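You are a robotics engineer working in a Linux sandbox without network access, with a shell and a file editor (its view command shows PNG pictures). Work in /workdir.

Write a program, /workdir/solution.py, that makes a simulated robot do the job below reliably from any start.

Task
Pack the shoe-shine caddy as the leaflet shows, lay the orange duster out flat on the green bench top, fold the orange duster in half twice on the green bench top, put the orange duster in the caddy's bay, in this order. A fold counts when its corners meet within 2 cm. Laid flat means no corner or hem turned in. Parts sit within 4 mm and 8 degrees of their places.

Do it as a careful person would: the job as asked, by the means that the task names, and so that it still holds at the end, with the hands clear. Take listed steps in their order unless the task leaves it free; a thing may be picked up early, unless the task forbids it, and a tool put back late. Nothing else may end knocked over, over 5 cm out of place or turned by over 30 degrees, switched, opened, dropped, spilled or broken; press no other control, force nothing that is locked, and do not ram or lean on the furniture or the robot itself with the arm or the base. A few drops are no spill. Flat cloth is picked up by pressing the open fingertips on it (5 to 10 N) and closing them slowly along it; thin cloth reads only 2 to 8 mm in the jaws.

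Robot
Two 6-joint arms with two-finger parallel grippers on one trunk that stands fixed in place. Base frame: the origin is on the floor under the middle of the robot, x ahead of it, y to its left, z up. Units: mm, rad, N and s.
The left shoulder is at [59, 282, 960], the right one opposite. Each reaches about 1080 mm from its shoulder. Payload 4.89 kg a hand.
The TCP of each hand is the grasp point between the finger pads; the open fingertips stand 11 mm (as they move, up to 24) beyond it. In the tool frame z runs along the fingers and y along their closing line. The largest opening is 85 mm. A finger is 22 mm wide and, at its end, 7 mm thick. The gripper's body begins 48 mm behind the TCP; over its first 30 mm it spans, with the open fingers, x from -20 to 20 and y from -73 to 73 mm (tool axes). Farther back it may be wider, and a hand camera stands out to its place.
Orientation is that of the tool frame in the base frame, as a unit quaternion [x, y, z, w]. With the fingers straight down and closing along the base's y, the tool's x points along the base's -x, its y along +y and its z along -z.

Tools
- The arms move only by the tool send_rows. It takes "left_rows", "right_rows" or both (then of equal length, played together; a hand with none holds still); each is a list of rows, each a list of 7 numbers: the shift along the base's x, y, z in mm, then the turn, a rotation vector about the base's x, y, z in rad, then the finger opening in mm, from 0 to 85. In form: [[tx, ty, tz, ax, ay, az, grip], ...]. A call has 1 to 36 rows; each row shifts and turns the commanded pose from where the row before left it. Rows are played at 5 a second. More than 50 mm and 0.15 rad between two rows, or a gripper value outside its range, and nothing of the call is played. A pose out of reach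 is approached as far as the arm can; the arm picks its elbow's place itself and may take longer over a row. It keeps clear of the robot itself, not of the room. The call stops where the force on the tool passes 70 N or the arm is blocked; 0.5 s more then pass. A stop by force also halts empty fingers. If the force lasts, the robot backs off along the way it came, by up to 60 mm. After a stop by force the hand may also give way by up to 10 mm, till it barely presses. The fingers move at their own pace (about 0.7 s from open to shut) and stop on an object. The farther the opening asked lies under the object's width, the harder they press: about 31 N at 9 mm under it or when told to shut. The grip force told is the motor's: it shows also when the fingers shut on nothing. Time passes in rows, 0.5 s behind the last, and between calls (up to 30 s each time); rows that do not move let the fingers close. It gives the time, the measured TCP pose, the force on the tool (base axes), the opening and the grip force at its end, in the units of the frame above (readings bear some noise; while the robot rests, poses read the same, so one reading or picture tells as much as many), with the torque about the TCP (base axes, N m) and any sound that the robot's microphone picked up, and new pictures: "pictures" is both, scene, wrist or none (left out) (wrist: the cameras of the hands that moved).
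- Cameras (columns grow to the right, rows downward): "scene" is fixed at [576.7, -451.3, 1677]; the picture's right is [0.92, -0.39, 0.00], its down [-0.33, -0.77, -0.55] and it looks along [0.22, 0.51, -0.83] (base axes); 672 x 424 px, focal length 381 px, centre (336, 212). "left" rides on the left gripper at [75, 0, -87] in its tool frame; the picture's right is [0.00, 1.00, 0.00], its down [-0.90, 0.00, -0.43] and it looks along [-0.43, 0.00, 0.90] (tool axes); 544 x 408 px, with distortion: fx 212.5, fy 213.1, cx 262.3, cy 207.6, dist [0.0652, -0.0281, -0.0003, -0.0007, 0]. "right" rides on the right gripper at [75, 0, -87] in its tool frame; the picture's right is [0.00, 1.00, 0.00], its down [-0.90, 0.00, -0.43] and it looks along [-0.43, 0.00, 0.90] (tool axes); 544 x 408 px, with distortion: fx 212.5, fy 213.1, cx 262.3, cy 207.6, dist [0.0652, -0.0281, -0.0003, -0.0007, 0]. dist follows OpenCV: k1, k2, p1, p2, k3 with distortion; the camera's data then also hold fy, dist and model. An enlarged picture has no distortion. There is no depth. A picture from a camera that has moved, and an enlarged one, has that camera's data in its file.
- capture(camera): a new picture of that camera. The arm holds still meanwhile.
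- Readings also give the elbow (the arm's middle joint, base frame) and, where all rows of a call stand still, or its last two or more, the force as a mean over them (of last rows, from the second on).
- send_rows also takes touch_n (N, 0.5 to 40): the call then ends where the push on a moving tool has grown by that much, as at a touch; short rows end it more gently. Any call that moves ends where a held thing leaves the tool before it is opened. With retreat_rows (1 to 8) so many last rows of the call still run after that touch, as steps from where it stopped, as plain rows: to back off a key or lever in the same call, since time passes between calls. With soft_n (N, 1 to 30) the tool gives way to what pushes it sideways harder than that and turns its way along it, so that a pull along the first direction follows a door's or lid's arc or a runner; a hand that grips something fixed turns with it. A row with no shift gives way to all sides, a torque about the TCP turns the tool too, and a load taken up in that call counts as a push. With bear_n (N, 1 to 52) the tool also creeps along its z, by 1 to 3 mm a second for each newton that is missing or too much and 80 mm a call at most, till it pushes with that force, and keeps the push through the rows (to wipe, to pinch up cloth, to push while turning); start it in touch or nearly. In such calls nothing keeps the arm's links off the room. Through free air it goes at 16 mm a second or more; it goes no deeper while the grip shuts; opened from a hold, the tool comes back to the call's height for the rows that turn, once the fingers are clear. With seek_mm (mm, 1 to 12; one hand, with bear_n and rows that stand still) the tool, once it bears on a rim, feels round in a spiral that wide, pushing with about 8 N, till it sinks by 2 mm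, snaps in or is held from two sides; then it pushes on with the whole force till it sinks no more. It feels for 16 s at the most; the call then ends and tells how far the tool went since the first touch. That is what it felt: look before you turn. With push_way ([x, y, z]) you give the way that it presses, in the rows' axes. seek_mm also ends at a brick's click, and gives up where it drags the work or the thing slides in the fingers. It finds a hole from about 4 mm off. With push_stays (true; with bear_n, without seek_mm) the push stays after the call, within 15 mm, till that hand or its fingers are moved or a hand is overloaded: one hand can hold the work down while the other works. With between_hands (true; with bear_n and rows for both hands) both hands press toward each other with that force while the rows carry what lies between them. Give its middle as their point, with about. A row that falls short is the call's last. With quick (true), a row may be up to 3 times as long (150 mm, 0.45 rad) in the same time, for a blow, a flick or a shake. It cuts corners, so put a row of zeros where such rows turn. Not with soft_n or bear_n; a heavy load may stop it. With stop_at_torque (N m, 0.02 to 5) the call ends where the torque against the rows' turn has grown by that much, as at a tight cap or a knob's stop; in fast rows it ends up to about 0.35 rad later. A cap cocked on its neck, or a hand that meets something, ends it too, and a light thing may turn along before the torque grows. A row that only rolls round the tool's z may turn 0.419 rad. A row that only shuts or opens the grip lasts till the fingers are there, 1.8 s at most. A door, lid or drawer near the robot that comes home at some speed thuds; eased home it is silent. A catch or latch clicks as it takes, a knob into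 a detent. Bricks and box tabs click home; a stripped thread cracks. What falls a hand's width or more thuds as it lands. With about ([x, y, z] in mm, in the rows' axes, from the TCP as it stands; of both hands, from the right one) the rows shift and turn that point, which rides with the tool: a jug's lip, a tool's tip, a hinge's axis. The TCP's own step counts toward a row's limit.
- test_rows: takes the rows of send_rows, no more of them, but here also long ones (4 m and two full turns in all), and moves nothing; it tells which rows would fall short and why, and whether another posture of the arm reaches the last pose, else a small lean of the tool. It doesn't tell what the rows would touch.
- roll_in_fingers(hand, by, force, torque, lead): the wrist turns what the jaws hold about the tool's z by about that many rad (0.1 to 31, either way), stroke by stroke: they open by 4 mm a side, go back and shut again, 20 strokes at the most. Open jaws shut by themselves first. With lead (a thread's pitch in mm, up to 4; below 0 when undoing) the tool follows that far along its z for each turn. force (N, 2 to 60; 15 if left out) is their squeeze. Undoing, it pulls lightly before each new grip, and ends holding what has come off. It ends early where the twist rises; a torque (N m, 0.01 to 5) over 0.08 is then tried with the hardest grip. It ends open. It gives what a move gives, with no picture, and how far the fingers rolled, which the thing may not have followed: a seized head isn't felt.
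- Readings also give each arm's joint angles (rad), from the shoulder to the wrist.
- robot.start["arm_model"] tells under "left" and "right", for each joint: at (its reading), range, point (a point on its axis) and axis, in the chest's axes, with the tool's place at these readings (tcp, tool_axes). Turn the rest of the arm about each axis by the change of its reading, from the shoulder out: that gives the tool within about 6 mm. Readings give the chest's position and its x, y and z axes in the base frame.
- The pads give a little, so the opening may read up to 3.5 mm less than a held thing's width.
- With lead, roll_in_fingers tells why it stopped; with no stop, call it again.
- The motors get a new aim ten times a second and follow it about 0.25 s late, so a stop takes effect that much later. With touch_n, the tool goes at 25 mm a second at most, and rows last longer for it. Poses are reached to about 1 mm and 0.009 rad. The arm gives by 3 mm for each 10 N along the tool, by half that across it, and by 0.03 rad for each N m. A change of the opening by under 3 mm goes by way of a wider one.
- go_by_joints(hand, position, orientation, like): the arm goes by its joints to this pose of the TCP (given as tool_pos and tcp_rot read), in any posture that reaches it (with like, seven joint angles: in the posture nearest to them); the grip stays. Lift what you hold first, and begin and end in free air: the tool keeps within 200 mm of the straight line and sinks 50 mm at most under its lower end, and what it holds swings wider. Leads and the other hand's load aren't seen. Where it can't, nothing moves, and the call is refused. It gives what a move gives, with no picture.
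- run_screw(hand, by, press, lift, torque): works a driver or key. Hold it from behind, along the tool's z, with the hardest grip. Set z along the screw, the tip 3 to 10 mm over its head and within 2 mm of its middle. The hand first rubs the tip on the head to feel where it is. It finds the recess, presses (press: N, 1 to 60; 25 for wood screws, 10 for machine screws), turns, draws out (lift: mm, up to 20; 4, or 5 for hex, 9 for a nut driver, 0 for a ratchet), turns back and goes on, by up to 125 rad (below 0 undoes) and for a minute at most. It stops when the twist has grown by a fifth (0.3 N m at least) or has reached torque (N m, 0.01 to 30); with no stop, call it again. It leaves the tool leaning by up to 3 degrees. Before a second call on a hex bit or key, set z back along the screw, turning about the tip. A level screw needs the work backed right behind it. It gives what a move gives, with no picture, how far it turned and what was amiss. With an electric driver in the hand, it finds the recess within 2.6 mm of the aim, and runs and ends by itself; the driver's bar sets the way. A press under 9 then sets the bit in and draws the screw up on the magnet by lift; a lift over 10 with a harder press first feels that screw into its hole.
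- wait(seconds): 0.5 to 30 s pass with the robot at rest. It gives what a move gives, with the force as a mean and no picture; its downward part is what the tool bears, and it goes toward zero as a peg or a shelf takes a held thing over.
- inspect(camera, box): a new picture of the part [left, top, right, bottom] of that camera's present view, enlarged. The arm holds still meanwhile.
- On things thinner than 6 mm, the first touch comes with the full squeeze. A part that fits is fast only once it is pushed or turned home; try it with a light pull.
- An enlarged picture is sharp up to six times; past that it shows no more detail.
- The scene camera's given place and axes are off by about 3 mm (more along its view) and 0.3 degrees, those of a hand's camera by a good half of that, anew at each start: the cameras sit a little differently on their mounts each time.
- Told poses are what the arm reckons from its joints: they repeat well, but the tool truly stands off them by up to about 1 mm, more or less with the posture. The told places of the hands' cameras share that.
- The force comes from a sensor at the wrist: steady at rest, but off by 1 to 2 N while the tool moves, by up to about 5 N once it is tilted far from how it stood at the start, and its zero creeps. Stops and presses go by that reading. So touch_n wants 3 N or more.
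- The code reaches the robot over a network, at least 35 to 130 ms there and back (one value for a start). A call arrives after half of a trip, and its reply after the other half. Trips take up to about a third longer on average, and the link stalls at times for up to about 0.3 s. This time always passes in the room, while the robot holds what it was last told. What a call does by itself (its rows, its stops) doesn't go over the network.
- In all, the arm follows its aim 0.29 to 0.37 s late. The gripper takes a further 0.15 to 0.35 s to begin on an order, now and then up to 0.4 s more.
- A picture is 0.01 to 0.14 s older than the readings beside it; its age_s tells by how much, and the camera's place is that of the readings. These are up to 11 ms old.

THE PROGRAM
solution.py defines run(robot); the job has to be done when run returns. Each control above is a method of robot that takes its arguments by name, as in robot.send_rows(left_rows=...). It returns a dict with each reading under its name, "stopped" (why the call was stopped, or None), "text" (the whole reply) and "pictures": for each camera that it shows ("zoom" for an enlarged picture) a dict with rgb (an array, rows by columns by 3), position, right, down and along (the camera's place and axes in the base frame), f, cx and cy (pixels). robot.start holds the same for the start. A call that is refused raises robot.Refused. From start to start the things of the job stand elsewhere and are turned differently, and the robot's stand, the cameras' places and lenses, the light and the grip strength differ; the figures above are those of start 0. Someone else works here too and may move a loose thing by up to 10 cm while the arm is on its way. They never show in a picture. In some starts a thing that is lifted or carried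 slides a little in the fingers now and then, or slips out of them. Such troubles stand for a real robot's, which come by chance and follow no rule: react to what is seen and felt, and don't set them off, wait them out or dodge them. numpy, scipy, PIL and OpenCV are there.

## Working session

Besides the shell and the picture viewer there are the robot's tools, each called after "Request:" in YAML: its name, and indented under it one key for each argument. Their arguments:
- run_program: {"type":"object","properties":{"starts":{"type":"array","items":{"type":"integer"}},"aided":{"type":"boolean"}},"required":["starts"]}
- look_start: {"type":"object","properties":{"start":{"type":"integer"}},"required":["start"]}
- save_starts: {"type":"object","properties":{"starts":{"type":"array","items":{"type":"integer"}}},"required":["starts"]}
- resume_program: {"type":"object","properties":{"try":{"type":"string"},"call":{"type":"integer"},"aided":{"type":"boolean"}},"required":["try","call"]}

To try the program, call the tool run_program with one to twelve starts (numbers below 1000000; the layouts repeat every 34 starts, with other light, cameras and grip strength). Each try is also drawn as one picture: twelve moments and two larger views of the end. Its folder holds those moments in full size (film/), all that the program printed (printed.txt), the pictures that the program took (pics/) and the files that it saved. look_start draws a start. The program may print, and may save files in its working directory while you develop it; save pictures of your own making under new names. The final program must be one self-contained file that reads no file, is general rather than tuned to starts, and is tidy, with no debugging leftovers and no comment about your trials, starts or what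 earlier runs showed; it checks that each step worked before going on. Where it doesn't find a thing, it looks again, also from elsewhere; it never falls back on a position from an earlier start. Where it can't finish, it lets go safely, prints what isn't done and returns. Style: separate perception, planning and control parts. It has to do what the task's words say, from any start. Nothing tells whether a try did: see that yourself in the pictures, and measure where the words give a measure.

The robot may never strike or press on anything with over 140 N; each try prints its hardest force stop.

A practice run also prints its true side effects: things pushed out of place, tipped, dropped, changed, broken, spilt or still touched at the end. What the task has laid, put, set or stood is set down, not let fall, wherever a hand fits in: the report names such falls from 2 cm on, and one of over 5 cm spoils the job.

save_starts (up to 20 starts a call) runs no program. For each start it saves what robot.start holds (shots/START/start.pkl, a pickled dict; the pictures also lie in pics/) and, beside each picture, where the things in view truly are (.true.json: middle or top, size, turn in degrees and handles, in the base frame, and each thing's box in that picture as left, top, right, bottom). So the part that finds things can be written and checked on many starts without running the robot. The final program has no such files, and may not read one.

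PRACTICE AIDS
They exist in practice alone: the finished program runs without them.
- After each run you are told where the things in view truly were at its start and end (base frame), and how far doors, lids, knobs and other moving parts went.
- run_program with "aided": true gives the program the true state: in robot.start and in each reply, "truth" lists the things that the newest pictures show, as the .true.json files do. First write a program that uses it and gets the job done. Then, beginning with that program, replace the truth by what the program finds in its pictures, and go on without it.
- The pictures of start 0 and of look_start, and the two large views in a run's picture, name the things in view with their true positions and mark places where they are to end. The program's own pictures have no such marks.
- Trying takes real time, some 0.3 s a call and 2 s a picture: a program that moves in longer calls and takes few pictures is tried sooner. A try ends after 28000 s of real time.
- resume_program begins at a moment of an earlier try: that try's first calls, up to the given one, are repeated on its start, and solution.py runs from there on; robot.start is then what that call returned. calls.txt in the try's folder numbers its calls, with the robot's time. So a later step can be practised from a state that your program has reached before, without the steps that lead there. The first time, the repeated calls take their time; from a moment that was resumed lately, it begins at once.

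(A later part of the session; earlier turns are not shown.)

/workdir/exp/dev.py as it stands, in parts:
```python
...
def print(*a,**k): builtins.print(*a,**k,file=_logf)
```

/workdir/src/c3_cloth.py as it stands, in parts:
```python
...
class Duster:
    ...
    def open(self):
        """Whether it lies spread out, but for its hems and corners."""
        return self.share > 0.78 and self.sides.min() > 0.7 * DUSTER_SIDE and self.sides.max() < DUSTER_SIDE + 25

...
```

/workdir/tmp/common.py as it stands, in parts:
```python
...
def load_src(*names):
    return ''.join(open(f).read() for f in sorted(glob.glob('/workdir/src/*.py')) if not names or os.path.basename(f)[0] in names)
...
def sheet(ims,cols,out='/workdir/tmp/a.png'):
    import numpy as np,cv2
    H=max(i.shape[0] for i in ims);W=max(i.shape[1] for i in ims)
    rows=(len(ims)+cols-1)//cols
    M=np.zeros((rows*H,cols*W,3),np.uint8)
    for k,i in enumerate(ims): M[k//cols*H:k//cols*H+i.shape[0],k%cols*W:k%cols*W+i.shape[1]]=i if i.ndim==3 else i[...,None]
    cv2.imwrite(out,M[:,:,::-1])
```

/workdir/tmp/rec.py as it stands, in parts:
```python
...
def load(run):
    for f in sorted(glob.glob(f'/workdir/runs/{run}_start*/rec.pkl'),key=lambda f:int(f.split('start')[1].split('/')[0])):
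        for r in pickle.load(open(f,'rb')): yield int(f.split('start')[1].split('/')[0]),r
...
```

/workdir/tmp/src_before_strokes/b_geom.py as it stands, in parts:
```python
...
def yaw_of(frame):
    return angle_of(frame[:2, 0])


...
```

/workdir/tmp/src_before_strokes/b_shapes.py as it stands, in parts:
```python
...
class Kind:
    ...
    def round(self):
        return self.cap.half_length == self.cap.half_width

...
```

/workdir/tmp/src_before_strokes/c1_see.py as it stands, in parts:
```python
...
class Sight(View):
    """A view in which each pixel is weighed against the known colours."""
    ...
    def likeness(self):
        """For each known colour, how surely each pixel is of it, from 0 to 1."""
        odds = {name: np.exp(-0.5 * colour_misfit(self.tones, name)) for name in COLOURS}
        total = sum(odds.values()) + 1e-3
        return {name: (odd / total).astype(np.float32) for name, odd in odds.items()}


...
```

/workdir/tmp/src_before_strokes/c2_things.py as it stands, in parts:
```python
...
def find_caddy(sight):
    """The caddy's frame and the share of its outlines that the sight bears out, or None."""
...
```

View /workdir/tmp/a.png

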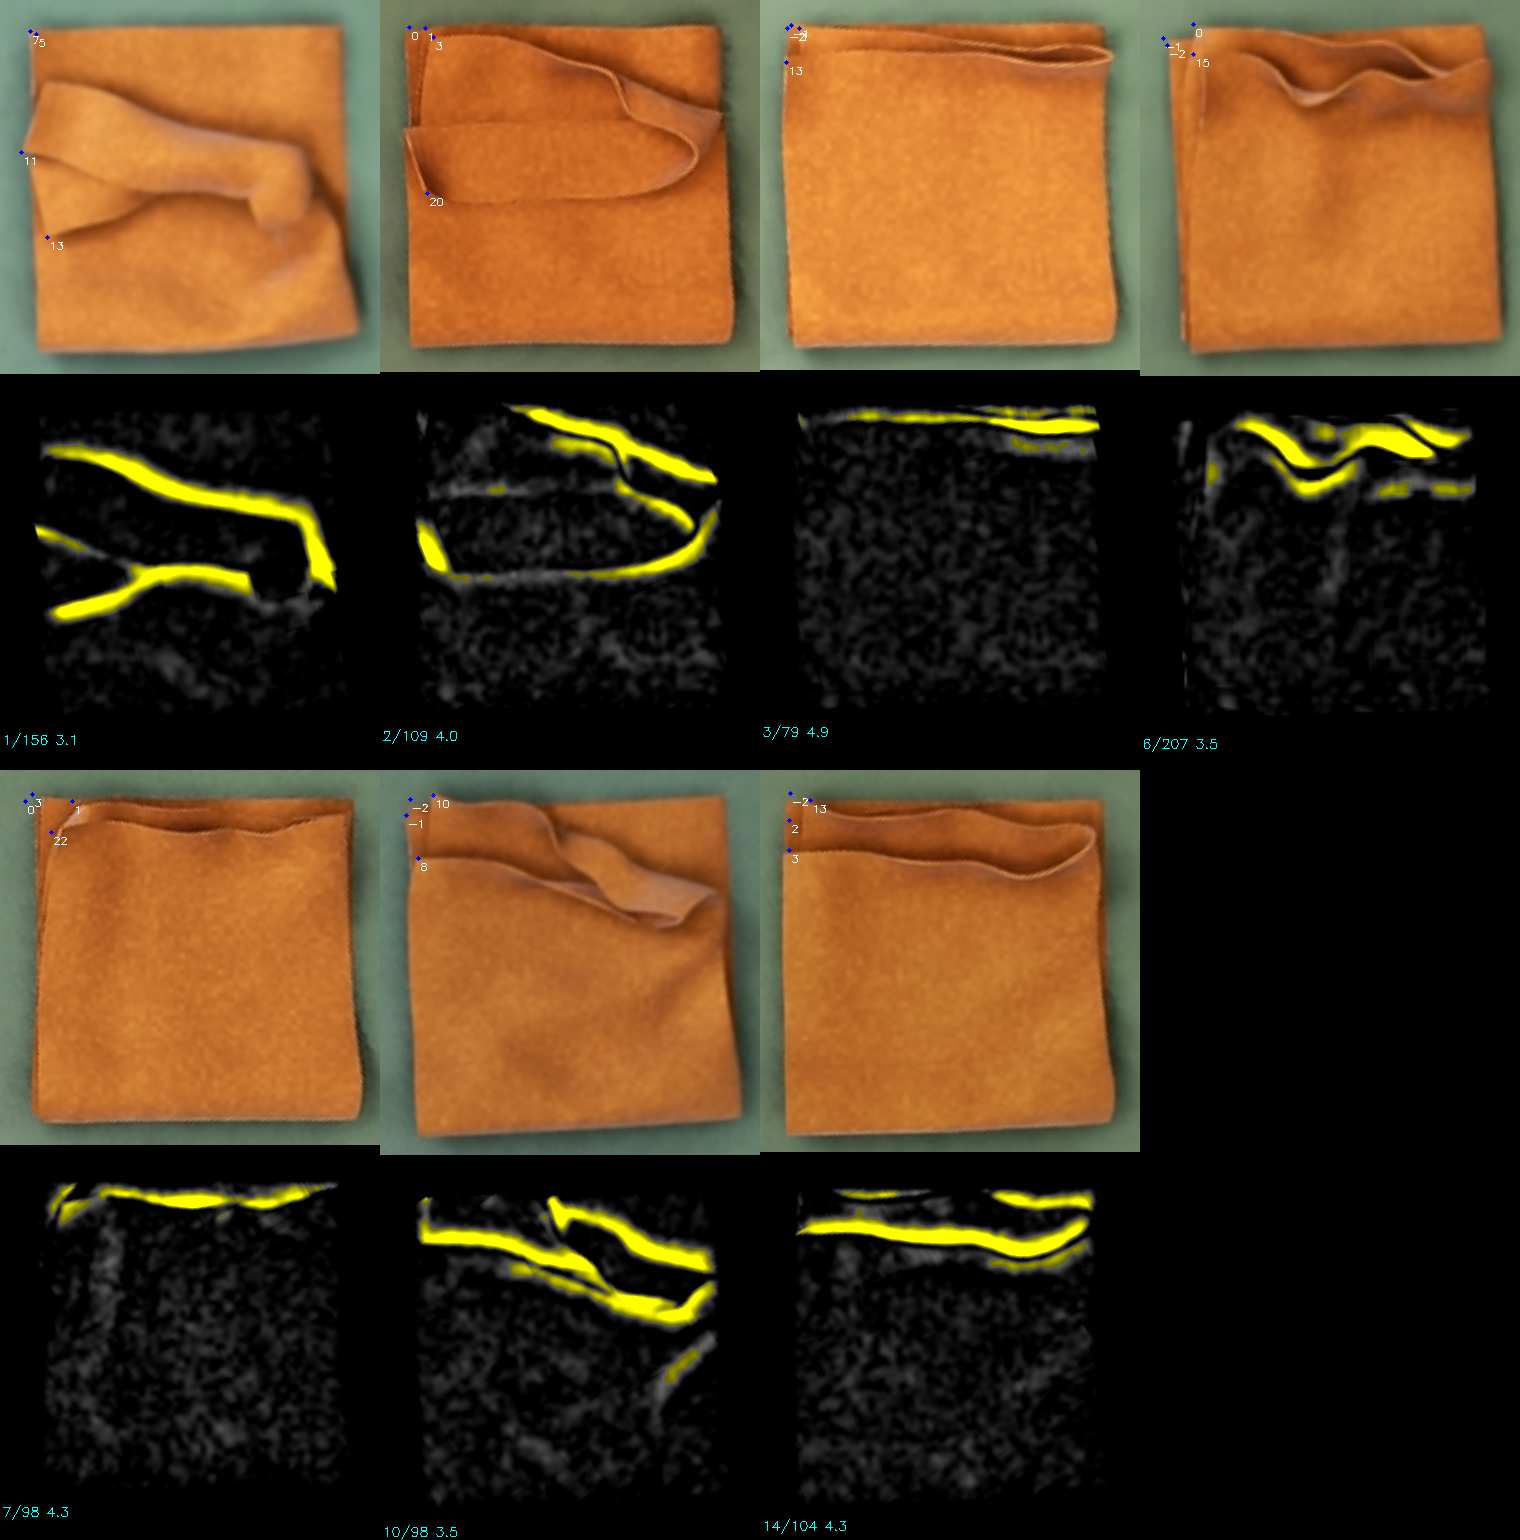

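```bash
cd /workdir; cat runs/066_start16/calls.txt | cut -c1-140; ls runs/066_start16/pics; cat src/c2_things.py
```

```text
1 2.4 s send_rows
2 4.7 s send_rows
3 4.7 s capture
4 7.2 s send_rows
5 7.3 s capture
6 9.8 s send_rows
7 9.8 s capture
8 12.4 s send_rows
9 12.5 s capture
10 15.0 s send_rows
11 15.0 s capture
12 17.9 s send_rows
13 17.9 s capture
14 20.3 s send_rows
15 20.4 s capture
16 24.5 s send_rows
17 24.6 s inspect
18 28.3 s send_rows
19 28.4 s inspect
20 31.3 s send_rows
21 31.4 s inspect
22 35.8 s send_rows
23 40.6 s send_rows
24 40.6 s inspect
25 44.4 s send_rows
26 44.4 s inspect
27 47.6 s send_rows
28 47.6 s inspect
29 51.0 s send_rows
30 51.1 s capture
31 53.9 s send_rows
32 53.9 s capture
000_left.json
000_left.png
000_right.json
000_right.png
000_scene.json
000_scene.png
003_right.json
003_right.png
006_right.json
006_right.png
008_right.json
008_right.png
011_right.json
011_right.png
013_right.json
013_right.png
016_right.json
016_right.png
018_right.json
018_right.png
021_zoom.json
021_zoom.png
023_zoom.json
023_zoom.png
026_zoom.json
026_zoom.png
030_zoom.json
030_zoom.png
032_zoom.json
032_zoom.png
035_zoom.json
035_zoom.png
037_left.json
037_left.png
040_left.json
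040_left.png


# ======================================================================================
# Perception: the bench, the caddy, the leaflet and the parts
# ======================================================================================

@dataclass(eq=False)
class Part:
    kind: Kind
    colour: str
    frame: np.ndarray = None  # None while it is not known where the part is
    hole: tuple = None
    relayed: bool = False
    packed: bool = False

    @property
    def name(self):
        return f"{self.colour} {self.kind.name}"


@dataclass
class Scene:
    """What is known of the things on the bench."""
    parts: list
    caddy: np.ndarray = None
    bench: np.ndarray = None  # its front right corner
    leaflet: list = field(default_factory=list)

    @property
    def loose(self):
        return [part for part in self.parts if not part.packed]

    @property
    def missing(self):
        return {part for part in self.loose if part.frame is None}

    def on_bench(self, xy, margin=0.0):
        return np.all((xy > self.bench + margin) & (xy < self.bench + BENCH_SIZE - margin), -1)

    def floor_at(self, xy):
        """The height of the bay's floor over the bay, else of the bench."""
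        return BENCH_Z + CADDY_FLOOR * (BAY.side_distance(into(self.caddy, at(xy, 0))) < 0)

    def side_of(self, xy):
        """1 to the caddy's left, -1 to its right, 0 in line with it."""
        y = into(self.caddy, at(xy, 0))[1]
        return np.sign(y) * (abs(y) > BAY_BLOCK.half_width)

    def seat(self, part):
        """The frame of a part that sits in its hole."""
        return self.caddy @ frame_at(at(part.hole, CADDY_FLOOR), np.pi / 2)

    def things(self, but=None):
        """What stands on the bench, as frames with prisms."""
        things = list(self.leaflet)
        if self.caddy is not None:
            things += [(self.caddy, piece) for piece in (HOLE_BLOCK, BAY, *BAY_WALLS)]
        for part in self.parts:
            frame = self.seat(part) if part.packed else part.frame
            if part is not but and frame is not None:
                things += [(frame, piece) for piece in part.kind.bulk]
        return things

    def room(self):
        """The bench, the walls and the shelf; till the bench is found, as near as they can be."""
        if self.bench is None:
            return [(frame_at(BENCH_Z * UP), BENCH_TOP), (frame_at((FAR, -495, BENCH_Z)), WALL_SHELF)]
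        return [(frame_at(at(self.bench, BENCH_Z)), piece) for piece in (BENCH_TOP, WALL_SHELF, *WALLS)]


def largest_patch(mask):
    labels, count = ndimage.label(mask)
    return labels == 1 + np.bincount(labels.ravel())[1:].argmax() if count else mask


def green_area(sights, grid):
    """The part of the bench that the sights show, with all that stands on it."""
    maps = [colour_map([sight], grid.points(BENCH_Z), "green") for sight in sights]
    green = largest_patch(ndimage.binary_opening(np.fmax.reduce(maps) > 0.6, iterations=2))
    area = np.zeros(grid.shape, np.uint8)
    if green.any():
        cv2.fillConvexPoly(area, cv2.convexHull(np.argwhere(green)[:, ::-1].astype(np.int32)), 1)
    return area > 0


def find_bench(sights):
    """The bench's front right corner."""
    grid = Grid((100, -1000), (1500, 1100), 4.0)
    cells = np.argwhere(green_area(sights, grid))
    return grid.place(np.percentile(cells, 0.3, axis=0)) if len(cells) else None


def find_caddy(sight):
    """The caddy's frame and the share of its outlines that the sight bears out, or None."""
    grid = Grid((100, -800), (1400, 900), 5.0)
    wood = colour_map([sight], grid.points(BENCH_Z + CADDY_TOP), "wood")
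    whole = Prism(185, 120, 0, 0)
    score, xy, yaw = search_shape(wood, grid, whole, np.arange(0, np.pi, np.pi / 36), green_area([sight], grid))
    if score < 0.3:
        return None
    fits = [fit_caddy([sight], frame_at(at(xy, BENCH_Z), wrap(yaw + turn)), (12.0, 8.0, 5.0, 3.0))
            for turn in (0, np.pi)]
    return max(fits, key=lambda fit: fit[1])


def read_dots(sights, scene):
    """Give each part the hole whose floor bears its colour."""
    patch = np.stack(np.indices((5, 5)), -1) * 2.0 - 4.0
    for kind in LEAFLET_ORDER:
        parts = [part for part in scene.parts if part.kind is kind]
        floors = [out_of(scene.caddy, np.dstack([patch + hole, np.full((5, 5), CADDY_FLOOR)]))
                  for hole in kind.holes]
        votes = [[sum(np.nansum(colour_map([sight], floor, part.colour)) for sight in sights)
                  for floor in floors] for part in parts]
        for i, j in zip(*optimize.linear_sum_assignment(votes, maximize=True)):
            parts[i].hole = kind.holes[j]


def find_leaflet(sight, scene):
    """The leaflet and its stand as obstacles, from the line along which it meets the bench."""
    grid = Grid(scene.bench + 10, scene.bench + BENCH_SIZE - 10, 3.0)
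    white = largest_patch(ndimage.binary_opening(colour_map([sight], grid.points(BENCH_Z), "cream") > 0.5))
    columns = np.flatnonzero(white.any(0))
    if len(columns) * grid.step < 200:
        return []
    front = grid.place(np.c_[white.argmax(0)[columns], columns])
    foot = max((front[np.abs((front - a) @ left_of(unit(b - a))) < 4]
                for a, b in itertools.combinations(front[::8], 2)), key=len)
    _, way, _ = fit_line(foot)
    half = max(np.ptp(foot @ way) / 2, LEAFLET_WIDTH - np.ptp(foot @ way) / 2) + 3
    frame = frame_at(at((foot[0] + foot[-1]) / 2, BENCH_Z), angle_of(way) - np.pi / 2)
    return [(frame @ frame_at(turn=(0, LEAFLET_SLOPE, 0)), Prism.box((0, 90), (-half, half), (0, 305))),
            (frame, Prism.box((95, 200), (-half, half), (0, 170)))]


def hole_rims():
    rims = []
    for kind in LEAFLET_ORDER:
        foot = kind.foot
        length, width = foot.half_length + HOLE_PLAY, foot.half_width + HOLE_PLAY
        for hole in kind.holes:
            shape = Prism.disc(width, 0, 0, hole) if kind.round else Prism(width, length, 0, 0, 0, hole)
            rims.append(shape.rim(CADDY_TOP))
    return rims


def fit_caddy(sights, caddy, reaches=(4.0, 2.5, 1.5)):
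    values, found = fit_outlines(sights, lambda values, _: nudged(caddy, *values), (8, 8, 0.05),
                                 (HOLE_BLOCK, BAY_BLOCK), hole_rims(), reaches)
    return nudged(caddy, *values), found


def fit_mount(sights, caddy):
    """How a hand's camera truly sits, from several sights of the caddy; also the caddy's frame."""
    def frame_for(values, sight):
        seen = sight.frame @ frame_at(values[3:6], turn=values[6:])
        return sight.frame @ np.linalg.inv(seen) @ nudged(caddy, *values[:3])

    values, found = fit_outlines(sights, frame_for, (8, 8, 0.05, 2, 2, 3, 0.003, 0.003, 0.003),
                                 (HOLE_BLOCK, BAY_BLOCK), hole_rims(), (6.0, 4.0, 2.5, 1.5, 1.5))
    return frame_at(values[3:6], turn=values[6:]), nudged(caddy, *values[:3]), found


def fit_part(sights, kind, frame):
    values, found = fit_outlines(sights, lambda values, _: nudged(frame, *values),
                                 (6, 6, 1e-4 if kind.round else 0.15), kind.pieces)
    return nudged(frame, *values), found


def side_misfits(sights, frame):
    """How ill each colour of dauber fits the side of the dauber at this frame; None where no side shows."""
    points = out_of(frame, np.array([Prism.disc(9.5, 0, 0).rim(z) for z in range(4, 36, 3)]))
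    tones = []
    for sight in sights:
        hidden = sight.hidden.copy()
        sight.cover(hidden, out_of(frame, DAUBER.cap.corners))
        tones += list(sight.sample(sight.tones, points)[sight.shows(points, hidden)])
    if len(tones) < 30:
        return None
    return {colour: np.linalg.norm((np.median(tones, 0) - side) / (0.5, 0.2, 0.2))
            for colour, side in DAUBER_SIDES.items()}


def find_parts(sights, scene):
    """Look for the loose parts whose place is not known, the large ones first."""
    grid = Grid(scene.bench, scene.bench + BENCH_SIZE, 2.0)

    def find_top(kind, colour):
        points = grid.points(BENCH_Z + kind.cap.high)
        low = grid.points(BENCH_Z + 10)
        free = np.all([piece.distance(into(frame, low)) > 6 for frame, piece in scene.things()] + others, 0)
        shown = top_map(sights, points, colour)
        if kind is TIN:
            shown = np.where(np.isnan(shown), shown, ndimage.grey_closing(np.nan_to_num(shown), 5))
        yaws = [0.0] if kind.round else np.arange(0, np.pi, np.pi / 24)
        score, xy, yaw = search_shape(shown, grid, kind.cap, yaws, free)
        if score < 0.55:
            return None
        near = sorted(sights, key=lambda sight: np.linalg.norm(sight.origin[:2] - xy))[:3]
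        frame, _ = fit_part(near, kind, frame_at(at(xy, BENCH_Z), yaw))
        others.append(kind.foot.distance(into(frame, low)) > 6)
        return frame

    others = [scene.on_bench(grid.points(0)[..., :2], 8)]
    for kind in (BRUSH, TIN, POT):
        for part in scene.loose:
            if part.kind is kind and part.frame is None:
                part.frame = find_top(kind, part.colour)
    daubers = [part for part in scene.loose if part.kind is DAUBER and part.frame is None]
    frames = [frame for frame in (find_top(DAUBER, "wood") for _ in daubers) if frame is not None]
    judged = [(frame, misfits) for frame in frames if (misfits := side_misfits(sights, frame))]
    table = np.reshape([[misfits[part.colour] for part in daubers] for _, misfits in judged], (len(judged), len(daubers)))
    for i, j in zip(*optimize.linear_sum_assignment(table)):
        if table[i, j] < min(judged[i][1].values()) + 1.0:
            daubers[j].frame = judged[i][0]


def top_points(kind, frame):
    shares = np.array([0.15, 0.4, 0.85])[:, None, None]
    return out_of(frame, kind.cap.rim(0) * shares + kind.cap.high * UP)


def top_shown(sight, kind, frame):
    """How much of a part's top hides the bench at this frame; None where the sight does not reach it."""
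    bare = colour_map([sight], top_points(kind, frame), "green")
    return 1 - float(np.nanmean(bare)) if np.isfinite(bare).mean() > 0.6 else None


def fit_held(sight, kind, pose, hold):
    """How a part sits in the jaws now, given as its frame in the tool frame, as hold is."""
    def fit_from(first):
        def slid(values):
            return frame_at(first + values[:3], turn=(0, values[3], 0)) @ hold

        values, found = fit_outlines([sight], lambda values, _: pose.frame @ slid(values),
                                     (2, 0.4, 1, 0.015), kind.pieces, reaches=(3.0, 2.0, 1.5))
        return slid(values), found - 0.004 * np.linalg.norm(first)

    return max((fit_from(np.array([x, 0.0, 0.0])) for x in (0, -3, 3)), key=lambda fit: fit[1])
```

```bash
cd /workdir; cat src/c1_see.py src/g_control.py; cat exp/dev.py; cat tmp/common.py
```

```text
# ======================================================================================
# Perception: colours and outlines
# ======================================================================================

class Sight(View):
    """A view in which each pixel is weighed against the known colours."""

    @cached_property
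    def tones(self):
        """Each pixel in the measures of COLOURS."""
        rgb = cv2.GaussianBlur(self.rgb.astype(np.float32), (0, 0), 0.7)
        red, green, blue = np.moveaxis(rgb, -1, 0)
        bench = (green > 1.1 * red) & (green > 1.06 * blue) & (green > 35)
        base = np.median(rgb[bench], 0) if bench.mean() > 0.01 else np.array([100.0, 125.0, 97.0])
        logs = np.log(rgb + 8) - np.log(base + 8)
        return np.dstack([logs.mean(2), logs[..., 0] - logs[..., 1], logs[..., 2] - logs[..., 1]]
                         ).astype(np.float32)

    @cached_property
    def likeness(self):
        """For each known colour, how surely each pixel is of it, from 0 to 1."""
        odds = {name: np.exp(-0.5 * colour_misfit(self.tones, name)) for name in COLOURS}
        total = sum(odds.values()) + 1e-3
        return {name: (odd / total).astype(np.float32) for name, odd in odds.items()}


def colour_misfit(tones, name):
    """How ill tones fit a colour that shade may darken and gloss may take part of the way to cream."""
    matt = np.float32(COLOURS[name])
    slack = 0.07 + 0.11 * np.hypot(*matt[1:])
    misfits = []
    for gloss in (0.0,) if name in ("wood", "cream", "orange") else (0.0, 0.25, 0.5):
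        light, red, blue = np.moveaxis(tones - matt - gloss * (np.float32(COLOURS["cream"]) - matt), -1, 0)
        misfits.append((light / np.where(light < 0, 0.45, 0.3)) ** 2
                       + (red ** 2 + blue ** 2) / slack ** 2 + 2 * gloss)
    return np.minimum.reduce(misfits)


def colour_map(sights, points, colour):
    """How surely the points are of a colour in every sight that shows them; NaN where none does."""
    maps = [np.where(sight.shows(points), sight.sample(sight.likeness[colour], points), np.nan)
            for sight in sights]
    return np.fmin.reduce(maps)


def top_map(sights, points, colour):
    """How surely the points lie on something of a colour. Gloss only adds light, so the colour is
    judged in the sight that shows each point darkest."""
    lights = np.array([np.where(sight.shows(points), sight.sample(sight.tones[..., 0], points), np.inf)
                       for sight in sights])
    colours = np.array([colour_map([sight], points, colour) for sight in sights])
    bare = np.fmax.reduce([colour_map([sight], points, "green") for sight in sights])
    return (1 - bare) * np.take_along_axis(colours, lights.argmin(0)[None], 0)[0]


def search_shape(shown, grid, shape, yaws, allowed=True):
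    """Where a flat shape best fills a colour map and its surroundings don't: score, place, yaw."""
    reach = int((np.hypot(shape.half_length, shape.half_width) + 6 * grid.step) / grid.step)
    offsets = (np.stack(np.indices((2 * reach + 1,) * 2), -1) - reach) * grid.step
    seen, shown = np.isfinite(shown).astype(np.float32), np.nan_to_num(shown).astype(np.float32)

    def mean_over(kernel):
        kernel = (kernel / kernel.sum()).astype(np.float32)
        total, share = (cv2.filter2D(image, -1, kernel, borderType=cv2.BORDER_CONSTANT)
                        for image in (shown, seen))
        return total / np.maximum(share, 0.7)

    best = (-1.0, None, 0.0)
    for yaw in yaws:
        beyond = shape.side_distance(offsets @ turn2(yaw)) / grid.step
        score = np.where(allowed, mean_over(beyond < -0.5) - mean_over((beyond > 1) & (beyond < 5)), -1.0)
        cell = np.unravel_index(score.argmax(), score.shape)
        if score[cell] > best[0]:
            best = (float(score[cell]), grid.place(cell), yaw)
    return best


def line_points(view, frame, corners, hidden):
    """Points along the convex outline of some corners, and its outward normals in the picture."""
    pixels = view.project(out_of(frame, corners))
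    hull = cv2.convexHull(pixels.astype(np.float32), returnPoints=False)[:, 0]
    ends = np.roll(hull, -1)
    sides = pixels[ends] - pixels[hull]
    lengths = np.linalg.norm(sides, axis=1)
    run = np.r_[0, np.cumsum(lengths)]
    marks = np.arange(0.5, run[-1], max(4.0, run[-1] / 160))
    side = np.searchsorted(run, marks) - 1
    share = ((marks - run[side]) / lengths[side])[:, None]
    points = corners[hull[side]] * (1 - share) + corners[ends[side]] * share
    normals = sides[side, ::-1] * [1, -1] / lengths[side, None]
    shown = view.shows(out_of(frame, points), hidden)
    return points[shown], normals[shown]


def outline_points(view, frame, pieces, rims=()):
    """What the view should show of a thing's outlines: those of its pieces and of some flat rims."""
    lines = [line_points(view, frame, rim, view.hidden) for rim in rims]
    hidden = view.hidden.copy()
    eye = into(frame, view.origin)
    for piece in sorted(pieces, key=lambda piece: piece.distance(eye)):
        lines.append(line_points(view, frame, piece.corners, hidden))
        view.cover(hidden, out_of(frame, piece.corners))
    return [np.vstack(column) for column in zip(*lines)]


def nearest_edges(view, places, normals, reach):
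    """The pixels where the colour changes most, up to reach mm along each normal, and mm a pixel."""
    scale = np.maximum((places - view.origin) @ view.axes[2], 1.0) / view.focal[0]
    steps = np.linspace(-1, 1, 41)
    probes = steps * (reach / scale + 1.0)[:, None]
    pixels = (view.project(places)[:, None] + probes[..., None] * normals[:, None]).astype(np.float32)
    roots = cv2.GaussianBlur(np.sqrt(view.rgb.astype(np.float32) + 8), (0, 0), 0.9)
    change = np.gradient(cv2.remap(roots, pixels[..., 0], pixels[..., 1], cv2.INTER_CUBIC), axis=1)
    change = ndimage.gaussian_filter1d(change, 1.5, axis=1)
    strength = np.abs(change.mean(2)) + 3 * change.std(2)
    best = (strength * (1 - 0.5 * steps ** 2)).argmax(1)
    return pixels[np.arange(len(best)), best], scale


def fit_outlines(views, frame_for, spread, pieces, rims=(), reaches=(4.0, 2.5, 1.5, 1.5)):
    """Fit a thing's outlines to the views. frame_for(values, view) is its frame for some values,
    which are expected within spread of zero. Gives the values and the share of outline found."""
    values, spread = np.zeros(len(spread)), np.array(spread, float)
    for reach in reaches:
        found = []
        for view in views:
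            frame = frame_for(values, view)
            points, normals = outline_points(view, frame, pieces, rims)
            if len(points):
                found.append((view, points, normals, *nearest_edges(view, out_of(frame, points), normals, reach)))
        if sum(len(one[1]) for one in found) < 15:
            return values, 0.0

        def gaps(values):
            return np.concatenate([np.sum((view.project(out_of(frame_for(values, view), points)) - pixels)
                                          * normals, 1) * scale for view, points, normals, pixels, scale in found])

        def misfits(values):
            gap = gaps(values) / (0.3 * reach)
            return np.r_[0.5 * np.sign(gap) * np.sqrt(np.log1p(gap ** 2)), values / spread]

        values = optimize.least_squares(misfits, values, x_scale=spread, max_nfev=20).x
    return values, float(np.mean(np.abs(gaps(values)) < np.maximum(np.concatenate([one[4] for one in found]), 0.8)))

# ======================================================================================
# Control
# ======================================================================================

class Trouble(Exception):
    """A step that did not go as planned."""


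class NoWay(Trouble):
    """A move that was not begun, as nothing clear leads there."""


class Hands:
    """Moves the two hands along straight lines between poses and keeps their readings."""

    ROWS_A_CALL = 36

    def __init__(self, robot):
        self.robot = robot
        self.reading = robot.start
        self.arms = {hand: Arm(robot.start, hand) for hand in HANDS}
        self.mounts = {}
        self.opening = {hand: 0.0 if self.squeeze(hand) > 5 else min(self.width(hand), 85.0)
                        for hand in HANDS}

    def pose(self, hand):
        return self.arms[hand].pose_from(self.reading, hand)

    def width(self, hand):
        return self.reading[hand + "_gripper_width"]

    def squeeze(self, hand):
        return self.reading[hand + "_gripper_force"]

    def force(self, hand):
        return np.array(self.reading.get(hand + "_mean force", self.reading[hand + "_force"]))

    def send(self, rows, **options):
        """Play rows given by hand; tells why the robot stopped, or None."""
        count = len(next(iter(rows.values())))
        for first in range(0, count, self.ROWS_A_CALL):
            part = {hand + "_rows": np.round(some[first:first + self.ROWS_A_CALL], 4).tolist()
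                    for hand, some in rows.items()}
            self.reading = self.robot.send_rows(**part, **options)
            for hand in rows:
                self.opening[hand] = part[hand + "_rows"][-1][6]
            if self.reading["stopped"]:
                return self.reading["stopped"]
        return None

    def rows_along(self, paths, opening, step, rest):
        """Rows that take each hand through its poses, all hands in step."""
        poses = {hand: [self.pose(hand)] for hand in paths}
        for goals in zip(*paths.values()):
            legs = {hand: (poses[hand][-1], goal) for hand, goal in zip(paths, goals)}
            count = max(max(np.linalg.norm(b.pos - a.pos) / step, a.turn_to(b) / 0.14)
                        for a, b in legs.values())
            count = max(1, int(np.ceil(count)))
            for hand, (a, b) in legs.items():
                poses[hand] += [a.toward(b, (i + 1) / count) for i in range(count)]
        rows = {}
        for hand, line in poses.items():
            grip = opening.get(hand, self.opening[hand])
            line = line + [line[-1]] * rest
            rows[hand] = np.array([[*(b.pos - a.pos), *Rotation.from_matrix(b.rot @ a.rot.T).as_rotvec(), grip]
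                                   for a, b in zip(line, line[1:])])
        return rows

    def move(self, paths, opening=None, step=48.0, rest=0, **options):
        """Go through the poses given by hand; tells why the robot stopped, or None."""
        return self.send(self.rows_along(paths, opening or {}, step, rest), **options)

    def work_jaws(self, openings, **options):
        """Go through the openings given by hand, standing still."""
        return self.send({hand: np.array([[0, 0, 0, 0, 0, 0, w] for w in widths], float)
                          for hand, widths in openings.items()}, **options)

    def sight(self, hand, box=None):
        """What a hand's camera shows, all of it or a box enlarged."""
        if box is None:
            picture = self.robot.capture(camera=hand)["pictures"][hand]
        else:
            picture = self.robot.inspect(camera=hand, box=[int(v) for v in box])["pictures"]["zoom"]
        sight = Sight(picture, self.mounts.get(hand, np.eye(4)))
        for piece in finger_pieces(self.width(hand)):
            sight.cover(sight.hidden, out_of(self.pose(hand).frame, piece.corners))
        return sight

    def close_up(self, hand, points):
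        """An enlarged sight that takes in these points."""
        lens = self.robot.start["pictures"][hand]
        start = self.arms[hand].pose_from(self.robot.start, hand)
        view = View(lens)
        pixels = view.project(out_of(start.frame, into(self.pose(hand).frame, points)))
        low, high = np.clip([pixels.min(0), pixels.max(0)], 0, view.size)
        size = view.size * np.clip(((high - low) / view.size).max(), 0.2, 1.0)
        corner = np.clip((low + high - size) / 2, 0, view.size - size)
        return self.sight(hand, [*corner, *(corner + size)])

# ---------------- dev helpers ----------------
import time, pickle, os
START=int(os.getcwd().split("start")[-1]) if "start" in os.getcwd() else 0
class Spy:
    """wraps the robot: logs calls, keeps truth and pictures"""
    def __init__(s,robot,verbose=True):
        s._r=robot; s.start=robot.start; s.Refused=robot.Refused; s.n=0; s.t0=time.time(); s.log=[]; s.hist=[]; s.verbose=verbose
        s.truth={t['name']:t for t in robot.start.get('truth',[])}; s.last=robot.start
    def __getattr__(s,name):
        f=getattr(s._r,name)
        def call(**k):
            r=f(**k); s.n+=1
            if 'left_tool_pos' in r: s.last=r
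            s.hist.append((s.n,name,k,{a:b for a,b in r.items() if a!='pictures'}))
            s.truth.update({t['name']:t for t in r.get('truth',[])})
            for c,p in (r.get('pictures') or {}).items(): s.log.append((s.n,c,p,r.get('truth')))
            known=('left_','right_','clock','chest','left joints allow','right joints allow')
            extra=[l for l in r['text'].split('\n') if not l.startswith(known) and 'of its own' not in l and l.strip()]
            extra=[l for l in extra if 'changed by as much' not in l and 'stops so far' not in l and 'hardest press' not in l]
            if extra and s.verbose and name not in('capture','inspect'): print('      call',s.n,name,'|'.join(extra)[:75])
            return r
        return call
    def save(s): pickle.dump(s.log,open('log.pkl','wb')); pickle.dump(s.hist,open('hist.pkl','wb'))
    def show(s,tag,*hs):
        l=s.last; print(f"[{s.n} t={l['clock']} real={time.time()-s.t0:.0f}]",tag,*[f"{h[0].upper()} {l[h+'_tool_pos']} F{l[h+'_force']} w{l[h+'_gripper_width']} gf{l[h+'_gripper_force']}" for h in hs])
    def duster(s,quiet=False):
        d=s.truth.get('orange duster')
        if d and not quiet:
            C=np.array(d['own_corners']); print('     duster own',C.astype(int).tolist(),'sides',np.linalg.norm(C-np.roll(C,-1,0),axis=1).astype(int).tolist(),'top',d['top_z'],'open',d['lies_open'])
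        return d
_logf=open('dev.txt','a',buffering=1)
import builtins
def print(*a,**k): builtins.print(*a,**k,file=_logf)
import glob,pickle,json,os,sys
def load_src(*names):
    return ''.join(open(f).read() for f in sorted(glob.glob('/workdir/src/*.py')) if not names or os.path.basename(f)[0] in names)
def truth(i):
    T={}
    for c in ('scene','left','right'):
        for t in json.load(open(f'/workdir/shots/{i}/pics/000_{c}.true.json'))['things']: T[t['name']]=t
    return T
def start(i): return pickle.load(open(f'/workdir/shots/{i}/start.pkl','rb'))
def sheet(ims,cols,out='/workdir/tmp/a.png'):
    import numpy as np,cv2
    H=max(i.shape[0] for i in ims);W=max(i.shape[1] for i in ims)
    rows=(len(ims)+cols-1)//cols
    M=np.zeros((rows*H,cols*W,3),np.uint8)
    for k,i in enumerate(ims): M[k//cols*H:k//cols*H+i.shape[0],k%cols*W:k%cols*W+i.shape[1]]=i if i.ndim==3 else i[...,None]
    cv2.imwrite(out,M[:,:,::-1])
```

```bash
cd /workdir/tmp; cat > b16.py <<'E'
from common import *
exec(load_src('a','b','c'))
L=pickle.load(open('/workdir/runs/066_start16/log.pkl','rb'))
ims=[]
for n,c,p,t in L:
    if c=='zoom' and n not in (17,19): continue
    s=Sight(p); im=s.rgb.copy()
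    if c!='zoom':
        r=find_caddy(s); print(n,c,None if r is None else (r[0][:2,3].round(1),round(np.degrees(yaw_of(r[0])),1),round(r[1],2)))
    if n in (3,5,7,17,19,30): ims+= [im,(np.dstack([s.likeness['wood'],s.likeness['green'],s.likeness['cream']])*255).astype(np.uint8)]
sheet(ims,4)
E
python3 b16.py
```

```text
3 right (array([645.7, -60.8]), np.float64(0.5), 0.74)
5 right None
7 right (array([638.8, -61.4]), np.float64(-179.7), 0.77)
9 right None
11 right None
13 right (array([646.6, -61. ]), np.float64(0.6), 0.78)
15 right None
30 left (array([ 643.3, -111.3]), np.float64(0.0), 0.58)
32 left None
```

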